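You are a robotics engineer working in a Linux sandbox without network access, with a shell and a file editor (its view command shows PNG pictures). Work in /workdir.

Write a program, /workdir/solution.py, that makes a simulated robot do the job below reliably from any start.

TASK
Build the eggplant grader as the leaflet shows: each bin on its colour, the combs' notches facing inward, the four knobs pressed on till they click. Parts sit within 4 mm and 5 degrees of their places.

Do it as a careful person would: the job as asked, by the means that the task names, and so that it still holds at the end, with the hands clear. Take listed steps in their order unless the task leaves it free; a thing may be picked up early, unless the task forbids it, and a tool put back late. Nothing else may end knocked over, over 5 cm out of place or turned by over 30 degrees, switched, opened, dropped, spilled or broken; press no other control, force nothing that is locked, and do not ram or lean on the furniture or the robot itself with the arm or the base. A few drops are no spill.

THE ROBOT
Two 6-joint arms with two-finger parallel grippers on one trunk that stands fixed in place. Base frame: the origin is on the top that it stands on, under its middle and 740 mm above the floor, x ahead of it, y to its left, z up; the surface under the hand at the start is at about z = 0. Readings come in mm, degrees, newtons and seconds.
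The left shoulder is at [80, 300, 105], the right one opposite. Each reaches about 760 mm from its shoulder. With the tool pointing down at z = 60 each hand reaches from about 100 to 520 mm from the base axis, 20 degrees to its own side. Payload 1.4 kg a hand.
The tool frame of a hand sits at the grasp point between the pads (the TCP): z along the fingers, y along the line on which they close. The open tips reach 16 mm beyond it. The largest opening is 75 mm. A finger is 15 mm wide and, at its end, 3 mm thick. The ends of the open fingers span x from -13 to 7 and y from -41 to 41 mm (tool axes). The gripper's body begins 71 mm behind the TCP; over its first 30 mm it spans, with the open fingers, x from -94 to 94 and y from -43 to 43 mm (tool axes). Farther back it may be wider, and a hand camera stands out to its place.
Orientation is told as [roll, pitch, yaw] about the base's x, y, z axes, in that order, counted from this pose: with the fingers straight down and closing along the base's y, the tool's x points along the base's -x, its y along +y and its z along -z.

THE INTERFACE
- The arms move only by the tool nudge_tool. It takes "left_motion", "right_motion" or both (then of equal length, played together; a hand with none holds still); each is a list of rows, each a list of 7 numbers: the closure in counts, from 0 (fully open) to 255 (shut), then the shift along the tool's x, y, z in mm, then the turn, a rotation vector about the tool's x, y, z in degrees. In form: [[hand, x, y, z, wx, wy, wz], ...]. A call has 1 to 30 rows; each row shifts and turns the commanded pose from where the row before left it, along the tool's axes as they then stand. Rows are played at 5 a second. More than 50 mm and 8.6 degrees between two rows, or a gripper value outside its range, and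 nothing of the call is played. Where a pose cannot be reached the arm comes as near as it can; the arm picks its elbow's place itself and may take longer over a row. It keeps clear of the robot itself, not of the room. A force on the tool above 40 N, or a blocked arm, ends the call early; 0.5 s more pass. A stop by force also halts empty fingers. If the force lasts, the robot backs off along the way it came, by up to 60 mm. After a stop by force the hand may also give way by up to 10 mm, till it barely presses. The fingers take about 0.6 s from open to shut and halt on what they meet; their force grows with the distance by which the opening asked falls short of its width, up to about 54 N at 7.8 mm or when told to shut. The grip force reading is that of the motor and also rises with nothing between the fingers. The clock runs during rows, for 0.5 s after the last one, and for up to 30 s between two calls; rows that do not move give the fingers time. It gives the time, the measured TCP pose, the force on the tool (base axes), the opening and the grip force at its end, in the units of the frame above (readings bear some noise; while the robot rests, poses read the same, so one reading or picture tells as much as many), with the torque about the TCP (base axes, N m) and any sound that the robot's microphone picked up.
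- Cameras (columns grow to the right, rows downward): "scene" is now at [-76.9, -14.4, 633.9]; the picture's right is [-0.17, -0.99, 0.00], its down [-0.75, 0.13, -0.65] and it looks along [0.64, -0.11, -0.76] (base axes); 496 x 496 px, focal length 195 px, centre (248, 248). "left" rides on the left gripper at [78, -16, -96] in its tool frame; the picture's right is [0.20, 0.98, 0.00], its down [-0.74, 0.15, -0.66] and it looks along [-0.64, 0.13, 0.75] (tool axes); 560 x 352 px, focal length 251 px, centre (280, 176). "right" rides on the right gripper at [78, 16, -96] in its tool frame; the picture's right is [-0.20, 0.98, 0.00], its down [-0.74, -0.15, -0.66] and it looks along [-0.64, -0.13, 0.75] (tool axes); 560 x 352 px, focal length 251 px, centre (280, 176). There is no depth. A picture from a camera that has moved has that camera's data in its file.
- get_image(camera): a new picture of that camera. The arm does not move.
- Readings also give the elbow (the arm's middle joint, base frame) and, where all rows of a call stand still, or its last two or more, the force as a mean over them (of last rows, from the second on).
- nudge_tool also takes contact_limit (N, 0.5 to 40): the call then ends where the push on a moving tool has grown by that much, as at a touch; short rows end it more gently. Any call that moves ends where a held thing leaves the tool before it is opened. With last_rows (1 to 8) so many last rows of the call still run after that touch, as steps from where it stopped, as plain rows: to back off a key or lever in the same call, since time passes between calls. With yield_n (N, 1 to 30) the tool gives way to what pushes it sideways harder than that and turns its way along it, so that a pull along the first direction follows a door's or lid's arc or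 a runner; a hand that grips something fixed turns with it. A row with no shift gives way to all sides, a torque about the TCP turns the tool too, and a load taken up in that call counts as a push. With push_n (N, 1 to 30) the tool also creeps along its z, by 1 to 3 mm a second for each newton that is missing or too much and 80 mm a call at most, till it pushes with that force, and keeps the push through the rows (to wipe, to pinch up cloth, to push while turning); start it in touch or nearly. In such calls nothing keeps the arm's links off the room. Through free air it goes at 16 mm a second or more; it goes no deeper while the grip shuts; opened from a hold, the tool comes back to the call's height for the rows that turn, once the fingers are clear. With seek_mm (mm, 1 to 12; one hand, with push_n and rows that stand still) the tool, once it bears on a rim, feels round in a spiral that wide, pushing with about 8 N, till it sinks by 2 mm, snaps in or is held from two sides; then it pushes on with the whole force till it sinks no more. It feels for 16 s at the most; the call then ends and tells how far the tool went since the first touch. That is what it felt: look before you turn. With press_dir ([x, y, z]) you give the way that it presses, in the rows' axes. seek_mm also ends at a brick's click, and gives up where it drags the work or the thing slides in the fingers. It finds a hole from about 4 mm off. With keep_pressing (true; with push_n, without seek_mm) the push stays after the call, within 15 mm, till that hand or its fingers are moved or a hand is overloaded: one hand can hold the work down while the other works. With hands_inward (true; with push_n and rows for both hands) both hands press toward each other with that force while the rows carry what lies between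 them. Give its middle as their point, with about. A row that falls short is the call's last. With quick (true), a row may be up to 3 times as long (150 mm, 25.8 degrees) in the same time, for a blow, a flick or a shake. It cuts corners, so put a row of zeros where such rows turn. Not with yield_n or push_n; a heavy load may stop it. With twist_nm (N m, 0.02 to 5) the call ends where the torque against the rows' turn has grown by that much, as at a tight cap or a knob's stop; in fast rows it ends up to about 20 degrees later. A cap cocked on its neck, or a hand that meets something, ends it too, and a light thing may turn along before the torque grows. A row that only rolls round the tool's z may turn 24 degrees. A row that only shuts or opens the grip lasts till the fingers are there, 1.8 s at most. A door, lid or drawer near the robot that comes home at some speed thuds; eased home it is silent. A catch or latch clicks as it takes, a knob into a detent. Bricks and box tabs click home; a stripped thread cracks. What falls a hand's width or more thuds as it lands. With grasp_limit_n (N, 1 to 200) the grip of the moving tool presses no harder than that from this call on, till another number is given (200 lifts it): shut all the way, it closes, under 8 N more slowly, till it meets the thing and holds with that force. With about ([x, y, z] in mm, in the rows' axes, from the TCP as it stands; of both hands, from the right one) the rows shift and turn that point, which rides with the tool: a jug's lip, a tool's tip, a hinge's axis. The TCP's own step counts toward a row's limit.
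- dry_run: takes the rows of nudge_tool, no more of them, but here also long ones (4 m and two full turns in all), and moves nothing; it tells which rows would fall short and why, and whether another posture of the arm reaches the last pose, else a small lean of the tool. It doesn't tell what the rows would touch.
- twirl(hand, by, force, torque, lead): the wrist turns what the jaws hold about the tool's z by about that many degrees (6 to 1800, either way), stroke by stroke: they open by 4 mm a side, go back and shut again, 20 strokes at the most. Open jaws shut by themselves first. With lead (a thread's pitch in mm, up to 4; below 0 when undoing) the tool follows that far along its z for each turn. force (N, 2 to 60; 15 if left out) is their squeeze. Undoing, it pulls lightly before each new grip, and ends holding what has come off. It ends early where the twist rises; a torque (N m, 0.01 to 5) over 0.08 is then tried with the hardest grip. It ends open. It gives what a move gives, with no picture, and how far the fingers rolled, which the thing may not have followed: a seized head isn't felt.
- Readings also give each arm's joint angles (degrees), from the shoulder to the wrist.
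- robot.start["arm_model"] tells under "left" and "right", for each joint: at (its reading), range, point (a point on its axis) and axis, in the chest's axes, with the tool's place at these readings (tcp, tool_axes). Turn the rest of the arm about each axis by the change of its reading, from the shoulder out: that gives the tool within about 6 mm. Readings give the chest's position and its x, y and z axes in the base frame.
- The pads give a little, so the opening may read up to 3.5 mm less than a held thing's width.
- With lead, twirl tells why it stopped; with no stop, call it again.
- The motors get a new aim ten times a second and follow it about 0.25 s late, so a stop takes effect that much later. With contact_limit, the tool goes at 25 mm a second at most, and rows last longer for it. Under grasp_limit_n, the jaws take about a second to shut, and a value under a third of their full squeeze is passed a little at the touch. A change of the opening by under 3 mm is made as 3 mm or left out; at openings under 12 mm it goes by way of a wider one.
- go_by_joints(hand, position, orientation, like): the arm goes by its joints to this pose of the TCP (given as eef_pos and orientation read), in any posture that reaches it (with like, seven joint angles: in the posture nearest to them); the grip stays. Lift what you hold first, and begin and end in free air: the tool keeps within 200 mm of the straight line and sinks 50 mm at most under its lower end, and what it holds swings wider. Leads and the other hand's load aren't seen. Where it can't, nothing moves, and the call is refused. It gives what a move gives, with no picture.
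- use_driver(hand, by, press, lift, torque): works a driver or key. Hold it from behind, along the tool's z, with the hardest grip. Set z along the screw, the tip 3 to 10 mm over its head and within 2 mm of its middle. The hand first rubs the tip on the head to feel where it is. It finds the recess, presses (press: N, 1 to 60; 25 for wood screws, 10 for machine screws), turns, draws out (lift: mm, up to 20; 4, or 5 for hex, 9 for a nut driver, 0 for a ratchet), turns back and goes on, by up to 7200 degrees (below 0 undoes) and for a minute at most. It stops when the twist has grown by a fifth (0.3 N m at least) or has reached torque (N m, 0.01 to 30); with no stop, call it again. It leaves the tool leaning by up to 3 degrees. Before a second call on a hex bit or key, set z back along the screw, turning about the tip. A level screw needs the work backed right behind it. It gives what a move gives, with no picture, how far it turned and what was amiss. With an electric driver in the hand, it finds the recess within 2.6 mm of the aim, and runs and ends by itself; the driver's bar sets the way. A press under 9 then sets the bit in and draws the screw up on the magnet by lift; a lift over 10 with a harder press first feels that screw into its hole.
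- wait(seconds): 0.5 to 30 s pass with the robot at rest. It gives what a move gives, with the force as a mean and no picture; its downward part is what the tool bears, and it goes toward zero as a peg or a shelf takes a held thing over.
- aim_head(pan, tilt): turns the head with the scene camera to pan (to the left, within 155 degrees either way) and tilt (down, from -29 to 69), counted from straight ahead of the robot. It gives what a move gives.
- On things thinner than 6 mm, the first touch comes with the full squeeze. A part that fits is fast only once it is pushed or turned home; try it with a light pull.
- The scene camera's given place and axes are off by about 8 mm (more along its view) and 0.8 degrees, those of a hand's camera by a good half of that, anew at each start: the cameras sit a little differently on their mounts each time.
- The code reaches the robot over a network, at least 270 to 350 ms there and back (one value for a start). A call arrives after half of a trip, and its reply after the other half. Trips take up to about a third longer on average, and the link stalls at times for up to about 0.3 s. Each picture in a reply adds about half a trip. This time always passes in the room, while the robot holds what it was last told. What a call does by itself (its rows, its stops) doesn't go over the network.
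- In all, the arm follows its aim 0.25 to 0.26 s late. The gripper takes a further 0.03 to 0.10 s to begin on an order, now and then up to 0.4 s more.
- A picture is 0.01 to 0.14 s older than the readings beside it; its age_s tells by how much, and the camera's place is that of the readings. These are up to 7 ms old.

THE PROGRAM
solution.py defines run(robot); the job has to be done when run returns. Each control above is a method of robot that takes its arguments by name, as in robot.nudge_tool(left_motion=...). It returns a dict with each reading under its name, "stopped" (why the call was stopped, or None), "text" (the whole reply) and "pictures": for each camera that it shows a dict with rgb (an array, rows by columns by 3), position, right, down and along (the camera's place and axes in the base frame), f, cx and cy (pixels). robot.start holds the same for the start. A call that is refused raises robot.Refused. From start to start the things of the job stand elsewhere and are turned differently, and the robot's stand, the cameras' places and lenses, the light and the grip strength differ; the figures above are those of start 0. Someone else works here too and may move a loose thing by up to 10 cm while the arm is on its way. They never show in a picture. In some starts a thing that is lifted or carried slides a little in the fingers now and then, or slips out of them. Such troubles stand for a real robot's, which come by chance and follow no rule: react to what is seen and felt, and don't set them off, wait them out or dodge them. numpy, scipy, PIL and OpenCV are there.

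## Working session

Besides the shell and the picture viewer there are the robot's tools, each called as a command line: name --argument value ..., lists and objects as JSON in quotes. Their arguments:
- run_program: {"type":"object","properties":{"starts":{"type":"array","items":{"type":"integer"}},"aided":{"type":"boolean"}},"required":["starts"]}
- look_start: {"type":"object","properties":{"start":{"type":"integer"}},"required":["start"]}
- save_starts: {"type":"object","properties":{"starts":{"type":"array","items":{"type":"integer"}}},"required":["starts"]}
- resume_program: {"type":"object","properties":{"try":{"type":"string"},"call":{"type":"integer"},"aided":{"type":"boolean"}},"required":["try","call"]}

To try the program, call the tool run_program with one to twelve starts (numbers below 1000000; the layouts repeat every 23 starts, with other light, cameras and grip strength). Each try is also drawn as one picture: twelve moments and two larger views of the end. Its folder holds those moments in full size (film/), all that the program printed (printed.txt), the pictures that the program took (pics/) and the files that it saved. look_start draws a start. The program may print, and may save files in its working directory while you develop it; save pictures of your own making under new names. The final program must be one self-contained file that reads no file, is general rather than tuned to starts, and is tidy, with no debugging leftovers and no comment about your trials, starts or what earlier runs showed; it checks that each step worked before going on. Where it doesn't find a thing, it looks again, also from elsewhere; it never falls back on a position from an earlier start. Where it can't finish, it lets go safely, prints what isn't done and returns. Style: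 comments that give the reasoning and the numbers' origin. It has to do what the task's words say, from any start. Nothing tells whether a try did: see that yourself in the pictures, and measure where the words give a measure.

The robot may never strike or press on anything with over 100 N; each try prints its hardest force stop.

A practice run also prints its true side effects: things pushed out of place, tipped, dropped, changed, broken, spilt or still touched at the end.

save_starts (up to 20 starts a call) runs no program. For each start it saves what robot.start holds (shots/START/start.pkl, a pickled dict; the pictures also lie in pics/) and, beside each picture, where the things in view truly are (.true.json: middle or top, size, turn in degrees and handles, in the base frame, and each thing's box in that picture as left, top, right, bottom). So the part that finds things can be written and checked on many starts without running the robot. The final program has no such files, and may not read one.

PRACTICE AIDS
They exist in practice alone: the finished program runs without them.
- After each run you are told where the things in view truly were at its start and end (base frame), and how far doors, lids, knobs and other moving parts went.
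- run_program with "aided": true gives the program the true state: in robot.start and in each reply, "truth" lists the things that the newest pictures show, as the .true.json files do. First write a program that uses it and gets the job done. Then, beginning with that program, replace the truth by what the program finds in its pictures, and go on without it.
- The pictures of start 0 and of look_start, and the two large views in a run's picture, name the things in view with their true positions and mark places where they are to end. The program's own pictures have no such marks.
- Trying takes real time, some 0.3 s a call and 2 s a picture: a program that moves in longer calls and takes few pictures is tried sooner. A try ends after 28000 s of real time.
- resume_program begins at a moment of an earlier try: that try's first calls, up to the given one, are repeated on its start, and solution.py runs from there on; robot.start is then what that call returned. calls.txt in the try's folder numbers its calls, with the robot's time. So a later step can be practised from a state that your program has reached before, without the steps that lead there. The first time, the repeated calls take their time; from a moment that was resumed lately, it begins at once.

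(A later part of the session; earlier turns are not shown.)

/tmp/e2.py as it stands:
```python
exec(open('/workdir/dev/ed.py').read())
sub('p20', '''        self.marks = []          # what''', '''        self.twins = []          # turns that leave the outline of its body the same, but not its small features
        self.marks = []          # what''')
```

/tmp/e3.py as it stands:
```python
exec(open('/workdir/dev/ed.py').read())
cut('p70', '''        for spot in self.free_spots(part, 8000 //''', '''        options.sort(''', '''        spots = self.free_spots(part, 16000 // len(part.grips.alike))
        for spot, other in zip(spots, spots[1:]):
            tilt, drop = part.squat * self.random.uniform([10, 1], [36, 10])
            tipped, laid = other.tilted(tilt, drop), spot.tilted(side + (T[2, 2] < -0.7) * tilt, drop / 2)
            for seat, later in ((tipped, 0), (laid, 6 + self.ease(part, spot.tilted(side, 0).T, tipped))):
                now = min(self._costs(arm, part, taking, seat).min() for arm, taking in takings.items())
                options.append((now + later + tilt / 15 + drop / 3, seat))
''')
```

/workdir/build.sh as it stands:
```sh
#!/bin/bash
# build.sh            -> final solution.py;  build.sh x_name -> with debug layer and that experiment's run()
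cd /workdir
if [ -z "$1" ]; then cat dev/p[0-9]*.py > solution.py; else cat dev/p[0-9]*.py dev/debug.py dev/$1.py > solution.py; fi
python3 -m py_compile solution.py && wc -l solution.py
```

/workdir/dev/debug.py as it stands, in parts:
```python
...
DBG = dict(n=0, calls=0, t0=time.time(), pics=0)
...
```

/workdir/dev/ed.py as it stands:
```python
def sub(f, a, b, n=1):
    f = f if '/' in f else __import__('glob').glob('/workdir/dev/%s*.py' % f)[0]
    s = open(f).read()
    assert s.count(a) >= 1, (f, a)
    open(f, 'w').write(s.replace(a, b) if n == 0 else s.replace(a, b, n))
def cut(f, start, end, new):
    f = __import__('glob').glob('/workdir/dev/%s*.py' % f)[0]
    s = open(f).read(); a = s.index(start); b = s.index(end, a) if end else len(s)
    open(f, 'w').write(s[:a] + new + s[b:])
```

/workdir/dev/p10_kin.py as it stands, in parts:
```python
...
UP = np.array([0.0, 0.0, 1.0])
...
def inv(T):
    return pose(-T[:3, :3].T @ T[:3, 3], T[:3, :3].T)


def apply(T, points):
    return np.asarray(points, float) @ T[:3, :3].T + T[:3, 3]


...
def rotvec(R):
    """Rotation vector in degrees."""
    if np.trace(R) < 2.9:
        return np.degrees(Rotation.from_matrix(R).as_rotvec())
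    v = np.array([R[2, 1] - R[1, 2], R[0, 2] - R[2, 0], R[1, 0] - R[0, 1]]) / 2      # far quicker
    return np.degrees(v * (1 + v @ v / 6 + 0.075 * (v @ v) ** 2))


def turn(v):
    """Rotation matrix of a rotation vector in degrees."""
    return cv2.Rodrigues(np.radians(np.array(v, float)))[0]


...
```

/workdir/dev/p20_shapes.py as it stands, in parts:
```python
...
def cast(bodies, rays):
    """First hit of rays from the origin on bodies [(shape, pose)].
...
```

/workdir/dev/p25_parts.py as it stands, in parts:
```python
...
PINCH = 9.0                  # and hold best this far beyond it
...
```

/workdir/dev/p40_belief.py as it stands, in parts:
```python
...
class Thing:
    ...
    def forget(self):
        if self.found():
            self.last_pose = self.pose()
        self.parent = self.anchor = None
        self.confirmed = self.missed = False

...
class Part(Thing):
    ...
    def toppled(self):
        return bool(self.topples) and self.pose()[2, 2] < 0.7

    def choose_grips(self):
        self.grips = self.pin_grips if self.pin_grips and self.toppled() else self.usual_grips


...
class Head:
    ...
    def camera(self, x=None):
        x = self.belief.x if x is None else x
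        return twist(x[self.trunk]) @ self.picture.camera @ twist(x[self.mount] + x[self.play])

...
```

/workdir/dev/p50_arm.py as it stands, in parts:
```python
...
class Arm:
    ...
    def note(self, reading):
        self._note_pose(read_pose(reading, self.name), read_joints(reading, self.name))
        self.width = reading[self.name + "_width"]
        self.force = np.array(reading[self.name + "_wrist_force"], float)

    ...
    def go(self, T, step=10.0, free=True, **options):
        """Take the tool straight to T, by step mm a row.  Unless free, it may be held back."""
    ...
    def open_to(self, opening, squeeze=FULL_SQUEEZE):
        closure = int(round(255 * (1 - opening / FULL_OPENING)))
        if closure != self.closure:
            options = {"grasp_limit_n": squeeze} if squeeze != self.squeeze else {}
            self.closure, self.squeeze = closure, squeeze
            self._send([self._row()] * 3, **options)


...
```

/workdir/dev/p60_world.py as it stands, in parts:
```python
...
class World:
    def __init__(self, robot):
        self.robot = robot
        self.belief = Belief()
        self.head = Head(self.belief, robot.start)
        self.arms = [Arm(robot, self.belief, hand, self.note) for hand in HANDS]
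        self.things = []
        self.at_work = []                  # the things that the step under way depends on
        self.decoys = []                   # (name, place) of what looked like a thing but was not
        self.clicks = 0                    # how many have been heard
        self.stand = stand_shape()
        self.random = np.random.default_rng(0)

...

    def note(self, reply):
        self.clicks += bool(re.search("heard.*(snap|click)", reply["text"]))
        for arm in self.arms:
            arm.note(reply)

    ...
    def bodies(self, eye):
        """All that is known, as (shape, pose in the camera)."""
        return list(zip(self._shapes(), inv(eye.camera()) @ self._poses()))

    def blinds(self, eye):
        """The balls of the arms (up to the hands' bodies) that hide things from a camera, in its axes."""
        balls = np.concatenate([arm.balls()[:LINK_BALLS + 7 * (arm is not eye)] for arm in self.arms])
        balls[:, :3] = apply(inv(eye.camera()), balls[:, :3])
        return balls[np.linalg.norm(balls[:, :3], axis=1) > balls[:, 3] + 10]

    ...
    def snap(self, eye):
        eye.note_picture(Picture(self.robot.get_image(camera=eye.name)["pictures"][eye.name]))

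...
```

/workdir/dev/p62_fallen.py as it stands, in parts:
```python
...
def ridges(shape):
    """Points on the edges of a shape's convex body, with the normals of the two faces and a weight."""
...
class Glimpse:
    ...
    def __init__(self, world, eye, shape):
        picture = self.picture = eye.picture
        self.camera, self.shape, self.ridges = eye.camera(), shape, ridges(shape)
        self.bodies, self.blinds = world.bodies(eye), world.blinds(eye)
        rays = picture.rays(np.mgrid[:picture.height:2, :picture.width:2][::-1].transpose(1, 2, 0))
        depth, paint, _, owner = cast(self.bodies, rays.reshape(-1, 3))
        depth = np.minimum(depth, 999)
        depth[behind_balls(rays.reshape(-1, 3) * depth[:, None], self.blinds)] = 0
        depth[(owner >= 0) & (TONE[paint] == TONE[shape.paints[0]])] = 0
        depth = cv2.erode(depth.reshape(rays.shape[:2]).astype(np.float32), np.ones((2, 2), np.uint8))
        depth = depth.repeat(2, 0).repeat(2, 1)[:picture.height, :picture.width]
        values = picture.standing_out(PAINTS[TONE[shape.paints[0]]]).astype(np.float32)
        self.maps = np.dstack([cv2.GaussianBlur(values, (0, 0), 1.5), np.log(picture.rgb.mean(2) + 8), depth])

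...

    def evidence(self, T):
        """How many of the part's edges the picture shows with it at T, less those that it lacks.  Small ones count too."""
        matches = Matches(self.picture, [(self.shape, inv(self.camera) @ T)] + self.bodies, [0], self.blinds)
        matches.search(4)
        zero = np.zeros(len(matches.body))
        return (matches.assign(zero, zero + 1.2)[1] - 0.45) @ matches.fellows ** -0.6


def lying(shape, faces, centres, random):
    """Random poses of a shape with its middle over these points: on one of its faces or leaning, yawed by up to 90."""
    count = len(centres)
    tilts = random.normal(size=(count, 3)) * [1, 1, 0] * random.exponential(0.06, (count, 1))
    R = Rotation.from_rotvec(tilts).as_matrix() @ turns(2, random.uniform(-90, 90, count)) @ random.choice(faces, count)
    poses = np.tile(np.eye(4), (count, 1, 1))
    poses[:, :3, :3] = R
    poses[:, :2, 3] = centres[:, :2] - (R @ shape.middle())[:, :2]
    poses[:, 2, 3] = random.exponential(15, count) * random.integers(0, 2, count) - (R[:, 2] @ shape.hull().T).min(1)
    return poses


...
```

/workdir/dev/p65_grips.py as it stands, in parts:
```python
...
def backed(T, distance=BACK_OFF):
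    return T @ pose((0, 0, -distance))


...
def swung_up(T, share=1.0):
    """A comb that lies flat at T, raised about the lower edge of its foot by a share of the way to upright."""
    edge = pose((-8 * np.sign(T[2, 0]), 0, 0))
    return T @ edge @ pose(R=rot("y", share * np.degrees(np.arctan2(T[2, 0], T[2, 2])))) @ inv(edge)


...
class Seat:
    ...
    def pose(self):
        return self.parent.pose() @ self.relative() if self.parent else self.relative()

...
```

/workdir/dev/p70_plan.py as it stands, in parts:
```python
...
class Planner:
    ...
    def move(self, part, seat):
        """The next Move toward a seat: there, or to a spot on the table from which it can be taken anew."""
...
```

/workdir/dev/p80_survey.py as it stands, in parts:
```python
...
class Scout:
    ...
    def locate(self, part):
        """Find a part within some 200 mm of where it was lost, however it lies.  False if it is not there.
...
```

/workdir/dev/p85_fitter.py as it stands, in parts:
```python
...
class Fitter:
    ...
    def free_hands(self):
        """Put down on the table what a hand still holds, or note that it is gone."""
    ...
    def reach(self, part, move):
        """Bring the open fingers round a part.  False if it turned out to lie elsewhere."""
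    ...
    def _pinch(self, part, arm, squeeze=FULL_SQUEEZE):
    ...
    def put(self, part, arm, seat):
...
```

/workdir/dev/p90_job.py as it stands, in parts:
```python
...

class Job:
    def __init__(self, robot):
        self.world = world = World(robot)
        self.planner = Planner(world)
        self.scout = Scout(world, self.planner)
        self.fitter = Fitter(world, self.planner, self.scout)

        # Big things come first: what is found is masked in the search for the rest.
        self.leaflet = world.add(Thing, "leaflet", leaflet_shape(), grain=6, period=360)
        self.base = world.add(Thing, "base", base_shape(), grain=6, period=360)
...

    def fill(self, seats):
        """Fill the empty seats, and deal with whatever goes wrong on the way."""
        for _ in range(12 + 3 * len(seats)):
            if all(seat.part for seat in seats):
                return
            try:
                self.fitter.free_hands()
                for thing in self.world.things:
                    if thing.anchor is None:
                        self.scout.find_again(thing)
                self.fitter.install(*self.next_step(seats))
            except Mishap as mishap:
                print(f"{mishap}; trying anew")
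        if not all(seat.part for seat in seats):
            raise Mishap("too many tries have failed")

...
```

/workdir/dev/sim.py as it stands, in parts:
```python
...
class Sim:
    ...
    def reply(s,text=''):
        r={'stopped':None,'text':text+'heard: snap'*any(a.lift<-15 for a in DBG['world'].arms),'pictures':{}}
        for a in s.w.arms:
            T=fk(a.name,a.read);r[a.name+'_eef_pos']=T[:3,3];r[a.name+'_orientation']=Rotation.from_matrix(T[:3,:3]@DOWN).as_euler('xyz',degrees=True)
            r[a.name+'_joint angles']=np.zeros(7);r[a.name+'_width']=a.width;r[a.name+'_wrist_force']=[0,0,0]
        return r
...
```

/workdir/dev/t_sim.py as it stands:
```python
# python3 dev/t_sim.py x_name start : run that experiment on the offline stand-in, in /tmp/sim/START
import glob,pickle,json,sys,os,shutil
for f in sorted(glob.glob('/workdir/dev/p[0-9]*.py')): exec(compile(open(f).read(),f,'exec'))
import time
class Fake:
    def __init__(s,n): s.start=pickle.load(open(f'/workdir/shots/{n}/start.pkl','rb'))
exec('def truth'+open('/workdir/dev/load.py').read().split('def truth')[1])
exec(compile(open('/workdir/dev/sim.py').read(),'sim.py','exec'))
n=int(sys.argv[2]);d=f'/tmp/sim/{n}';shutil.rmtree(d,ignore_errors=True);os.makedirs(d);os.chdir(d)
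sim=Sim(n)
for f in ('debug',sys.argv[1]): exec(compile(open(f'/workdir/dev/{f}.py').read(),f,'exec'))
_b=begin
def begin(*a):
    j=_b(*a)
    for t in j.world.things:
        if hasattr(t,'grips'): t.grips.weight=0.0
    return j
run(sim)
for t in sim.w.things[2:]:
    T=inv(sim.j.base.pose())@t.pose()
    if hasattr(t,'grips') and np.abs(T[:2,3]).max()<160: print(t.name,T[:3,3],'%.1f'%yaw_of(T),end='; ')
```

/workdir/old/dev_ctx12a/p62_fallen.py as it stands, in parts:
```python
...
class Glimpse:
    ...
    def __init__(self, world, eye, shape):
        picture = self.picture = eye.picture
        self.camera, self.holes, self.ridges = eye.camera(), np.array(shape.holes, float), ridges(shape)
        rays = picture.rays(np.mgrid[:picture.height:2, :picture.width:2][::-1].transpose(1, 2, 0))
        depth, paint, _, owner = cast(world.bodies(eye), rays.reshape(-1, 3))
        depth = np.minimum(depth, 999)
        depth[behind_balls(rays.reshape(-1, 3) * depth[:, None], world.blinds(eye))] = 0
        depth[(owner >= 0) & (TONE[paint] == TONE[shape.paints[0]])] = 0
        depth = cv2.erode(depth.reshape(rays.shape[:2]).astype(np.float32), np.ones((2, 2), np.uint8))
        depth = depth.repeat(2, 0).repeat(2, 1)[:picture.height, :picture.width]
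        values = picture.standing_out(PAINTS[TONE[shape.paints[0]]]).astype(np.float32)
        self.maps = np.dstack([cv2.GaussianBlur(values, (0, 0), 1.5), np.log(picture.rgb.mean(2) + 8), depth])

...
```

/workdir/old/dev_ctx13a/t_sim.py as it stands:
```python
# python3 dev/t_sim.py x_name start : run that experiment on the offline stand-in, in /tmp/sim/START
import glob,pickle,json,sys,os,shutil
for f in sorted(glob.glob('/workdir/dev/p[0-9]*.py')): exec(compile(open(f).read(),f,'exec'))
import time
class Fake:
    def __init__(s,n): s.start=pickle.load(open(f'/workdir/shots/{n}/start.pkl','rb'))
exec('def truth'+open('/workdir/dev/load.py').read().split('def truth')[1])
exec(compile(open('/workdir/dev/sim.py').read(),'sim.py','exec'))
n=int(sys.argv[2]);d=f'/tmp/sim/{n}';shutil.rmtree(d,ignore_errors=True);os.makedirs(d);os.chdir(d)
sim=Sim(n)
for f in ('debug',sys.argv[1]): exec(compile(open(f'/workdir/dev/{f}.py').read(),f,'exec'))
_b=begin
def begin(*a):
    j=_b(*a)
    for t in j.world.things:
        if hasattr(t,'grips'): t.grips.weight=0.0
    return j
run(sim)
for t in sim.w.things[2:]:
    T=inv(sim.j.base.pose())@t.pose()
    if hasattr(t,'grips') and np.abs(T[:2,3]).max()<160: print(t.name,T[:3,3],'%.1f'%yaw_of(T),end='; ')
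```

```bash
cd /workdir && awk -F'[][ ]' '$2>=239 && $2<=258' runs/033_start2/log.txt | sed -E 's/ +/ /g; s/\[ /[/g; s/ \]/]/g; s/ [0-9]+s\]/]/' | cut -c1-140 | head -40; sed -n 243,258p runs/033_start2/calls.txt | cut -c1-220; ls runs/033_start2/film | head -20
```

```text
[239 p77] TRUE [384.5 150.2 8.] z[0.0, 16.0] tilt 90 | est-true [3.3 -0.2 2.5] z 1.8 19.3
[239 p77] look right whiteco 
[239 p77] guess 0.68 [63 72 76 65] [431.3 -496.2 9.4] yaw -136 up [10. -0.1 -0.1]
[239 p77] TRUE [384.5 150.2 8.] z[0.0, 16.0] tilt 90 | est-true [3. -0. 2.7] z 1.9 19.5
[239 p77] look right whiteco 
[239 p77] LOCATED white comb TRUE [384.5 150.2 8.] z[0.0, 16.0] tilt 90 | est-true [3. -0. 2.7] z 1.9 19.5
[239 p77] INSTALL white comb [434.8 -444.6 9.5] -> [299.5 -237.3 11.8]
[239 p77] move right cost 1.0 via [435.5 -436.7] lean 8 grasp [0. 94.4 92.6] lean 38
[239 p77] route right 1 [327.1 -522.9 62.6]
[241 p78] TRUE [384.5 150.2 8.] z[0.0, 16.0] tilt 90 | est-true [2.3 -0.9 1.6] z 1.2 18.0
[241 p78] look right whiteco knob 
[242 p78] go right True err [0.1 -0.4 0.4 -0.2 -0.2 0.3] F [0.1 0.2 0.7] w 23.7
[243 p79] TRUE [384.5 150.2 8.] z[0.0, 16.0] tilt 90 | est-true [2.5 -1. 1.6] z 1.0 18.2
[243 p79] look right whiteco knob 
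[244 p79] go right True err [-0.7 -0.7 -1.1 0.1 0.2 -0.3] F [1. -0.8 -0.2] w 23.7
[245 p79] go right True err [0.1 -0.3 1.6 0.2 -0. 0.1] F [0.5 -0.2 0.] w 23.7
[246 p79] go right True err [0.1 0. -0.3 -0.1 0. -0.] F [0.6 -0.2 1.6] w 23.7
[248 p79] go right True err [-2. 0.3 -3.3 0.1 0.2 -0.2] F [0.9 -1. -1.] w 5.9
[249 p79] go right True err [-1.6 -0.1 -4.1 0.1 0.7 -0.3] F [-1. -0.5 -1.6] w 5.9
[250 p79] go right True err [-0.9 -0.3 -4.1 0.2 0.4 -0.2] F [-2.6 -0.1 -1.1] w 5.9
[251 p79] go right True err [-1.3 -0.7 -4.3 0.1 0.5 -0.4] F [-2.3 -0.6 -2.] w 5.9
[252 p79] go right True err [-1.3 -2.1 -4. 0.1 0.3 -0.] F [1.3 -1.3 -1.2] w 5.9
[253 p79] go right True err [-1.4 -0.9 -3.5 -0.1 0. -0.5] F [1.5 -0.5 -0.3] w 5.9
[255 p79] go right True err [-1. -0.7 -1.8 0. 0.2 -0.2] F [-0.4 -0.1 0.3] w 23.7
[255 p79] locate white comb [435.1 -436.4 0.7]
[255 p79] route right 1 [432.4 -391.3 197.5]
[258 p80] look right leaflet base whiteco knob knob 
[258 p80] route right 1 [399.2 -344.4 175.5]
243 543.3 s get_image
244 545.4 s nudge_tool
245 546.8 s nudge_tool
246 548.2 s nudge_tool
247 551.2 s nudge_tool
248 553.4 s nudge_tool
249 555.7 s nudge_tool
250 557.9 s nudge_tool
251 560.1 s nudge_tool
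252 562.4 s nudge_tool
253 564.6 s nudge_tool
254 566.2 s nudge_tool
255 569.1 s nudge_tool
256 576.0 s nudge_tool
257 579.2 s nudge_tool
258 579.5 s get_image
00_0s.png
01_35s.png
02_88s.png
03_140s.png
04_207s.png
05_292s.png
06_455s.png
07_635s.png
08_842s.png
09_990s.png
10_1171s.png
11_1311s.png
```

```bash
cd /workdir && export OMP_NUM_THREADS=1 && cat > dev/x_swing.py <<'EOF'
CAP = 400
def run(robot):
    job = begin(robot, ('033_start2', 239, 77)); w, scout, planner, fitter = job.world, job.scout, job.planner, job.fitter
    part = job.combs[1]; part.fallen = True
    for k in range(2):
        part.choose_grips(); move = planner.move(part, None); arm = move.arm
        if not part.toppled(): break
        fitter.reach(part, move)
        T, pin = part.pose(), pose(apply(move.grasp, PINCH * UP) * [0, 1, 1])
        fitter._pinch(part, arm, SQ[k])
        print('squeeze', SQ[k], 'turn', rotvec(move.alike[:3, :3]), DBG['last'][arm.name + '_finger_force'], arm.width)
        grasp, turning = inv(T @ pin) @ arm.pose(), rotvec(move.alike[:3, :3])
        for share in np.linspace(0, 1, 7)[1:]:
            arm.go(swung_up(T, share) @ pin @ pose(R=turn(share * turning)) @ grasp, step=6, free=False)
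            f = DBG['last'][arm.name + '_finger_force']; w.snap(arm)
            tr = DBG['last']['truth']; tr = tr.get('things') if isinstance(tr, dict) else tr
            print('%.2f' % share, f, arm.width, [(t['centre'], t['tilt'], t['yaw'], t['foot_top_z']) for t in tr if t['name'] == 'short comb'])
        part.put(None, swung_up(T, share), np.zeros(6)); part.forget()
        arm.open_to(part.grips.wide); arm.go(backed(arm.pose()), step=6)
        scout.locate(part); print('then', part.pose()[2, 2])
        if not part.toppled(): break
SQ = [3, 1.5]
EOF
./build.sh x_swing
```

```text
3262 solution.py
```

resume_program --try "033_start2" --call 239 --aided true

```text
start 2: the program crashed; ended at 534 s after 0 calls; force stops 0; side effects: none; picture: runs/034_start2/film.png
truly, at the start (base frame, mm): grader base middle [313.0, -98.0, 16.0], turned -94.0 degrees; size bin middle [441.0, -473.0, 20.0], turned -4.0 degrees; size bin middle [213.0, -344.0, 20.0], turned -81.0 degrees; size bin middle [313.0, -545.0, 20.0], turned 172.0 degrees; size bin middle [611.0, -484.0, 20.0], turned 21.0 degrees; tall comb middle [302.0, 173.0, 72.0], turned -87.0 degrees; keeper bar middle [349.0, 231.0, 7.0], turned -86.0 degrees; short comb middle [304.0, 119.0, 60.0], turned -87.0 degrees; keeper bar middle [306.0, 357.0, 7.0], turned 38.0 degrees; grading rod middle [548.0, 238.0, 18.0], turned 173.0 degrees; grading rod middle [579.0, 234.0, 18.0], turned 173.0 degrees; grading rod middle [610.0, 230.0, 18.0], turned 173.0 degrees; grading rod middle [640.0, 226.0, 18.0], turned 173.0 degrees; push knob middle [465.0, -348.0, 9.0], turned 174.0 degrees; push knob middle [410.0, -324.0, 9.0], turned -148.0 degrees; comb holder middle [303.0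, 146.0, 11.0], turned -87.0 degrees
truly, at the end (base frame, mm): grader base middle [313.0, -98.0, 16.0], turned -94.0 degrees; size bin middle [321.0, -7.0, 32.0], turned 86.0 degrees; size bin middle [316.0, -68.0, 32.0], turned -94.0 degrees; size bin middle [312.0, -128.0, 32.0], turned -94.0 degrees; size bin middle [307.0, -188.0, 32.0], turned 86.0 degrees; tall comb middle [322.0, 41.0, 76.0], turned -94.0 degrees; keeper bar middle [349.0, 231.0, 7.0], turned -86.0 degrees; short comb middle [436.0, -492.0, 8.0], turned 86.0 degrees; keeper bar middle [306.0, 357.0, 7.0], turned 38.0 degrees; grading rod middle [548.0, 238.0, 18.0], turned 173.0 degrees; grading rod middle [579.0, 234.0, 18.0], turned 173.0 degrees; grading rod middle [610.0, 230.0, 18.0], turned 173.0 degrees; grading rod middle [640.0, 226.0, 18.0], turned 173.0 degrees; comb holder middle [303.0, 146.0, 11.0], turned -88.0 degrees; rod rest middle [594.0, 232.0, 9.0], turned -97.0 degrees
truly, parts that move: desk fan speed dial turns from 0 (shut) to 120 (open) degrees: 0 at the start, 0 to 0 on the way, 0 at the end
Traceback (most recent call last):
  File "solution.py", line 3246, in run
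    part.choose_grips(); move = planner.move(part, None); arm = move.arm
                                                                ^^^^^^^^
AttributeError: 'NoneType' object has no attribute 'arm'
```

```bash
cd /workdir && sed -i 's/    part = job.combs\[1\]; part.fallen = True/    part = job.combs[1]; part.fallen = True; planner.area = [np.array([-330, -660.]), np.array([700, 480.])]/' dev/x_swing.py && ./build.sh x_swing
```

```text
3262 solution.py
```

resume_program --try "033_start2" --call 239 --aided true

```text
start 2: the program ran to its end; ended at 675 s after 67 calls; force stops 0; side effects: none; picture: runs/035_start2/film.png
truly, at the start (base frame, mm): grader base middle [313.0, -98.0, 16.0], turned -94.0 degrees; size bin middle [441.0, -473.0, 20.0], turned -4.0 degrees; size bin middle [213.0, -344.0, 20.0], turned -81.0 degrees; size bin middle [313.0, -545.0, 20.0], turned 172.0 degrees; size bin middle [611.0, -484.0, 20.0], turned 21.0 degrees; tall comb middle [302.0, 173.0, 72.0], turned -87.0 degrees; keeper bar middle [349.0, 231.0, 7.0], turned -86.0 degrees; short comb middle [304.0, 119.0, 60.0], turned -87.0 degrees; keeper bar middle [306.0, 357.0, 7.0], turned 38.0 degrees; grading rod middle [548.0, 238.0, 18.0], turned 173.0 degrees; grading rod middle [579.0, 234.0, 18.0], turned 173.0 degrees; grading rod middle [610.0, 230.0, 18.0], turned 173.0 degrees; grading rod middle [640.0, 226.0, 18.0], turned 173.0 degrees; push knob middle [465.0, -348.0, 9.0], turned 174.0 degrees; push knob middle [410.0, -324.0, 9.0], turned -148.0 degrees; comb holder middle [303.0, 146.0, 11.0], turned -87.0 degrees
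truly, at the end (base frame, mm): grader base middle [313.0, -98.0, 16.0], turned -94.0 degrees; size bin middle [321.0, -7.0, 32.0], turned 86.0 degrees; size bin middle [316.0, -68.0, 32.0], turned -94.0 degrees; size bin middle [312.0, -128.0, 32.0], turned -94.0 degrees; size bin middle [307.0, -188.0, 32.0], turned 86.0 degrees; tall comb middle [322.0, 41.0, 76.0], turned -94.0 degrees; keeper bar middle [349.0, 231.0, 7.0], turned -86.0 degrees; short comb middle [440.0, -403.0, 8.0], turned 74.0 degrees; keeper bar middle [306.0, 357.0, 7.0], turned 38.0 degrees; grading rod middle [548.0, 238.0, 18.0], turned 173.0 degrees; grading rod middle [579.0, 234.0, 18.0], turned 173.0 degrees; grading rod middle [610.0, 230.0, 18.0], turned 173.0 degrees; grading rod middle [640.0, 226.0, 18.0], turned 173.0 degrees; push knob middle [469.0, -333.0, 9.0], turned 169.0 degrees; push knob middle [240.0, -437.0, 9.0], turned -143.0 degrees; comb holder middle [303.0, 146.0, 11.0], turned -88.0 degrees
squeeze 3 turn [  0. -60.   0.] 3.7 5.9
0.17 3.7 5.9 [([435.0, -489.0, 18.0], 78, -94.0, [0.0, 37.0])]
0.33 3.0 5.9 [([436.0, -481.0, 29.0], 63, -94.0, [-1.0, 60.0])]
0.50 3.6 5.9 [([436.0, -471.0, 38.0], 51, -95.0, [-1.0, 77.0])]
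0.67 3.3 5.9 [([438.0, -459.0, 45.0], 43, -98.0, [-1.0, 91.0])]
0.83 4.3 6.1 [([439.0, -444.0, 50.0], 37, -101.0, [-1.0, 100.0])]
1.00 5.6 6.3 [([442.0, -428.0, 51.0], 30, -103.0, [-1.0, 103.0])]
then -0.012407819125985885
squeeze 1.5 turn [  0. -75.   0.] 5.8 5.9
0.17 5.1 5.9 [([440.0, -450.0, 19.0], 81, -110.0, [0.0, 38.0])]
0.33 5.7 5.9 [([442.0, -443.0, 31.0], 71, -110.0, [-1.0, 62.0])]
0.50 5.9 5.9 [([442.0, -433.0, 39.0], 66, -115.0, [-1.0, 80.0])]
0.67 6.0 5.9 [([444.0, -416.0, 46.0], 60, -117.0, [-1.0, 93.0])]
0.83 5.3 5.9 [([446.0, -398.0, 50.0], 55, -117.0, [-1.0, 102.0])]
1.00 6.1 6.7 [([448.0, -387.0, 52.0], 50, -118.0, [-1.0, 104.0])]
then 0.0035082259624478565
```

```bash
cd /workdir && export OMP_NUM_THREADS=1 && cp -r dev old/dev_ctx13_swing && cp /tmp/e1.py /tmp/e2.py /tmp/e3.py old/dev_ctx13_swing/ && cp old/dev_ctx13a/p[0-9]*.py dev/
cat > /tmp/e6.py <<'EOF'
exec(open('/workdir/dev/ed.py').read())
cut('p62', '''
    def evidence(self, T):''', '''

def lying(''', '')
sub('p62', '''        self.camera, self.shape, self.ridges = eye.camera(), shape, ridges(shape)
        self.bodies, self.blinds = world.bodies(eye), world.blinds(eye)
''', '''        self.camera, self.shape, self.ridges = eye.camera(), shape, ridges(shape)
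''')
sub('p62', 'cast(self.bodies, rays', 'cast(world.bodies(eye), rays')
sub('p62', 'depth[:, None], self.blinds)]', 'depth[:, None], world.blinds(eye))]')
sub('p60', '''        self.clicks = 0                    # how many have been heard
''', '''        self.clicks = 0                    # how many have been heard
        self.time = robot.start["t"]
''')
sub('p60', '''    def note(self, reply):
''', '''    def note(self, reply):
        self.time = reply["t"]
''')
cut('p90', '''    def fill(self, seats):''', '''            try:
                self.fitter.free_hands()''', '''    def fill(self, seats):
        """Fill the empty seats, and deal with whatever goes wrong on the way."""
        deadline = self.world.time + PATIENCE
        for _ in range(12 + 3 * len(seats)):
            if all(seat.part for seat in seats) or self.world.time > deadline:
                break
''')
sub('p90', '''class Job:
''', '''PATIENCE = 4500.0            # s for one step of the leaflet: six times what it takes if nothing goes wrong


class Job:
''')
EOF
python3 /tmp/e6.py; sed -n 22,62p dev/p62_fallen.py | head -20; grep -n "def fill" -A20 dev/p90_job.py; grep -n '"t"\|t=' dev/sim.py | head; python3 -c "
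import pickle;s=pickle.load(open('/workdir/shots/0/start.pkl','rb'));print(s['t'])"; for d in runs/031_start8{2,4} runs/030_start7{0,3,7}; do tail -1 $d/calls.txt; done
```

```text
class Glimpse:
    """A picture that is kept to rate poses of a part by, with all that hides the part in it or looks like it."""

    def __init__(self, world, eye, shape):
        picture = self.picture = eye.picture
        self.camera, self.shape, self.ridges = eye.camera(), shape, ridges(shape)
        rays = picture.rays(np.mgrid[:picture.height:2, :picture.width:2][::-1].transpose(1, 2, 0))
        depth, paint, _, owner = cast(world.bodies(eye), rays.reshape(-1, 3))
        depth = np.minimum(depth, 999)
        depth[behind_balls(rays.reshape(-1, 3) * depth[:, None], world.blinds(eye))] = 0
        depth[(owner >= 0) & (TONE[paint] == TONE[shape.paints[0]])] = 0
        depth = cv2.erode(depth.reshape(rays.shape[:2]).astype(np.float32), np.ones((2, 2), np.uint8))
        depth = depth.repeat(2, 0).repeat(2, 1)[:picture.height, :picture.width]
        values = picture.standing_out(PAINTS[TONE[shape.paints[0]]]).astype(np.float32)
        self.maps = np.dstack([cv2.GaussianBlur(values, (0, 0), 1.5), np.log(picture.rgb.mean(2) + 8), depth])

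    def _read(self, points):
        """The maps' values at points (n, 3) in the camera's axes; NaN where these are hidden."""
        pixels = np.resize(self.picture.project(points).astype(np.float32), (len(points) // 1000 + 1, 1000, 2))
        values = cv2.remap(self.maps, pixels, None, cv2.INTER_LINEAR).reshape(-1, 3)[:len(points)]
97:    def fill(self, seats):
98-        """Fill the empty seats, and deal with whatever goes wrong on the way."""
99-        deadline = self.world.time + PATIENCE
100-        for _ in range(12 + 3 * len(seats)):
101-            if all(seat.part for seat in seats) or self.world.time > deadline:
102-                break
103-            try:
104-                self.fitter.free_hands()
105-                for thing in self.world.things:
106-                    if thing.anchor is None:
107-                        self.scout.find_again(thing)
108-                self.fitter.install(*self.next_step(seats))
109-            except Mishap as mishap:
110-                print(f"{mishap}; trying anew")
111-        if not all(seat.part for seat in seats):
112-            raise Mishap("too many tries have failed")
113-
114-    def next_step(self, seats):
115-        """The first empty seat and its part; but of parts that are all alike, a fallen one or else the easiest."""
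116-        empty = [seat for seat in seats if not seat.part]
117-        empty = [seat for seat in empty if seat.parts == empty[0].parts]
8:        for t,T in zip(w.things,s): t.parent=None;t.anchor=T
10:    T=truth(n);get=lambda name:[t for t in T if t['name']==name]
29:        s.start=Fake(n).start;s.j=true_layout(n);s.w=s.j.world;s.rng=np.random.default_rng(n);s.head=s.start['pictures']['scene']
32:        s.w.belief.x[s.w.head.mount]=err*s.rng.normal(size=6)*[5,5,7,.6,.6,.6];s.worst=99
34:    def reply(s,text=''):
51:            want=75*(1-row[0]/255)
68:        hit=np.nonzero(owner==0)[0];L=apply(inv(w.things[0].pose())@C,rays[hit]*depth[hit,None])
75:        return {'text':'','stopped':None,'pictures':{camera:dict(rgb=rgb,position=G[:3,3],right=G[:3,0],down=G[:3,1],along=G[:3,2],f=p.f,cx=p.centre[0]+.5,cy=p.centre[1]+.5)}}
0.0
710 1478.7 s nudge_tool
1433 2926.2 s nudge_tool
826 1943.6 s nudge_tool
805 1684.0 s nudge_tool
795 1915.9 s nudge_tool
```

```bash
cd /workdir && export OMP_NUM_THREADS=1 && sed -i 's/^PATIENCE = 4500.0 /PATIENCE = 2700.0 /' dev/p90_job.py && sed -n 34,38p dev/sim.py | cut -c1-200 && sed -i "s/r={'text':text,/r={'t':0.0,'text':text,/" dev/sim.py && grep -c "'t':0.0" dev/sim.py
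```

```text
    def reply(s,text=''):
        r={'stopped':None,'text':text+'heard: snap'*any(a.lift<-15 for a in DBG['world'].arms),'pictures':{}}
        for a in s.w.arms:
            T=fk(a.name,a.read);r[a.name+'_eef_pos']=T[:3,3];r[a.name+'_orientation']=Rotation.from_matrix(T[:3,:3]@DOWN).as_euler('xyz',degrees=True)
            r[a.name+'_joint angles']=np.zeros(7);r[a.name+'_width']=a.width;r[a.name+'_wrist_force']=[0,0,0]
0
```

```bash
cd /workdir && export OMP_NUM_THREADS=1 && sed -i "s/r={'stopped':None,'text':text+/r={'t':0.0,'stopped':None,'text':text+/" dev/sim.py && timeout 570 python3 dev/t_sim.py x_all 4 2>&1 | tail -3 | cut -c1-300; ./build.sh x_all; rm -rf runs/033_start*/snap runs/029_start*/pics
```

```text
DONE [] calls 611 pics 212 clicks 4 153s
yellow bin [-91.    0.2  12.7] -0.1; orange bin [-30.9   0.1  12.7] -0.1; red bin [30.9 -0.2 12.1] 180.0; blue bin [91.3  0.1 12. ] -0.1; green comb [-139.6    0.2   12.1] 0.2; white comb [138.8   0.2  12.1] -180.0; rod [-2.6 61.6 97.4] 95.2; rod [-4.8 19.8 97.8] 90.7; rod [  0.2 -60.6  98. ] 83.0; 
3196 solution.py
```

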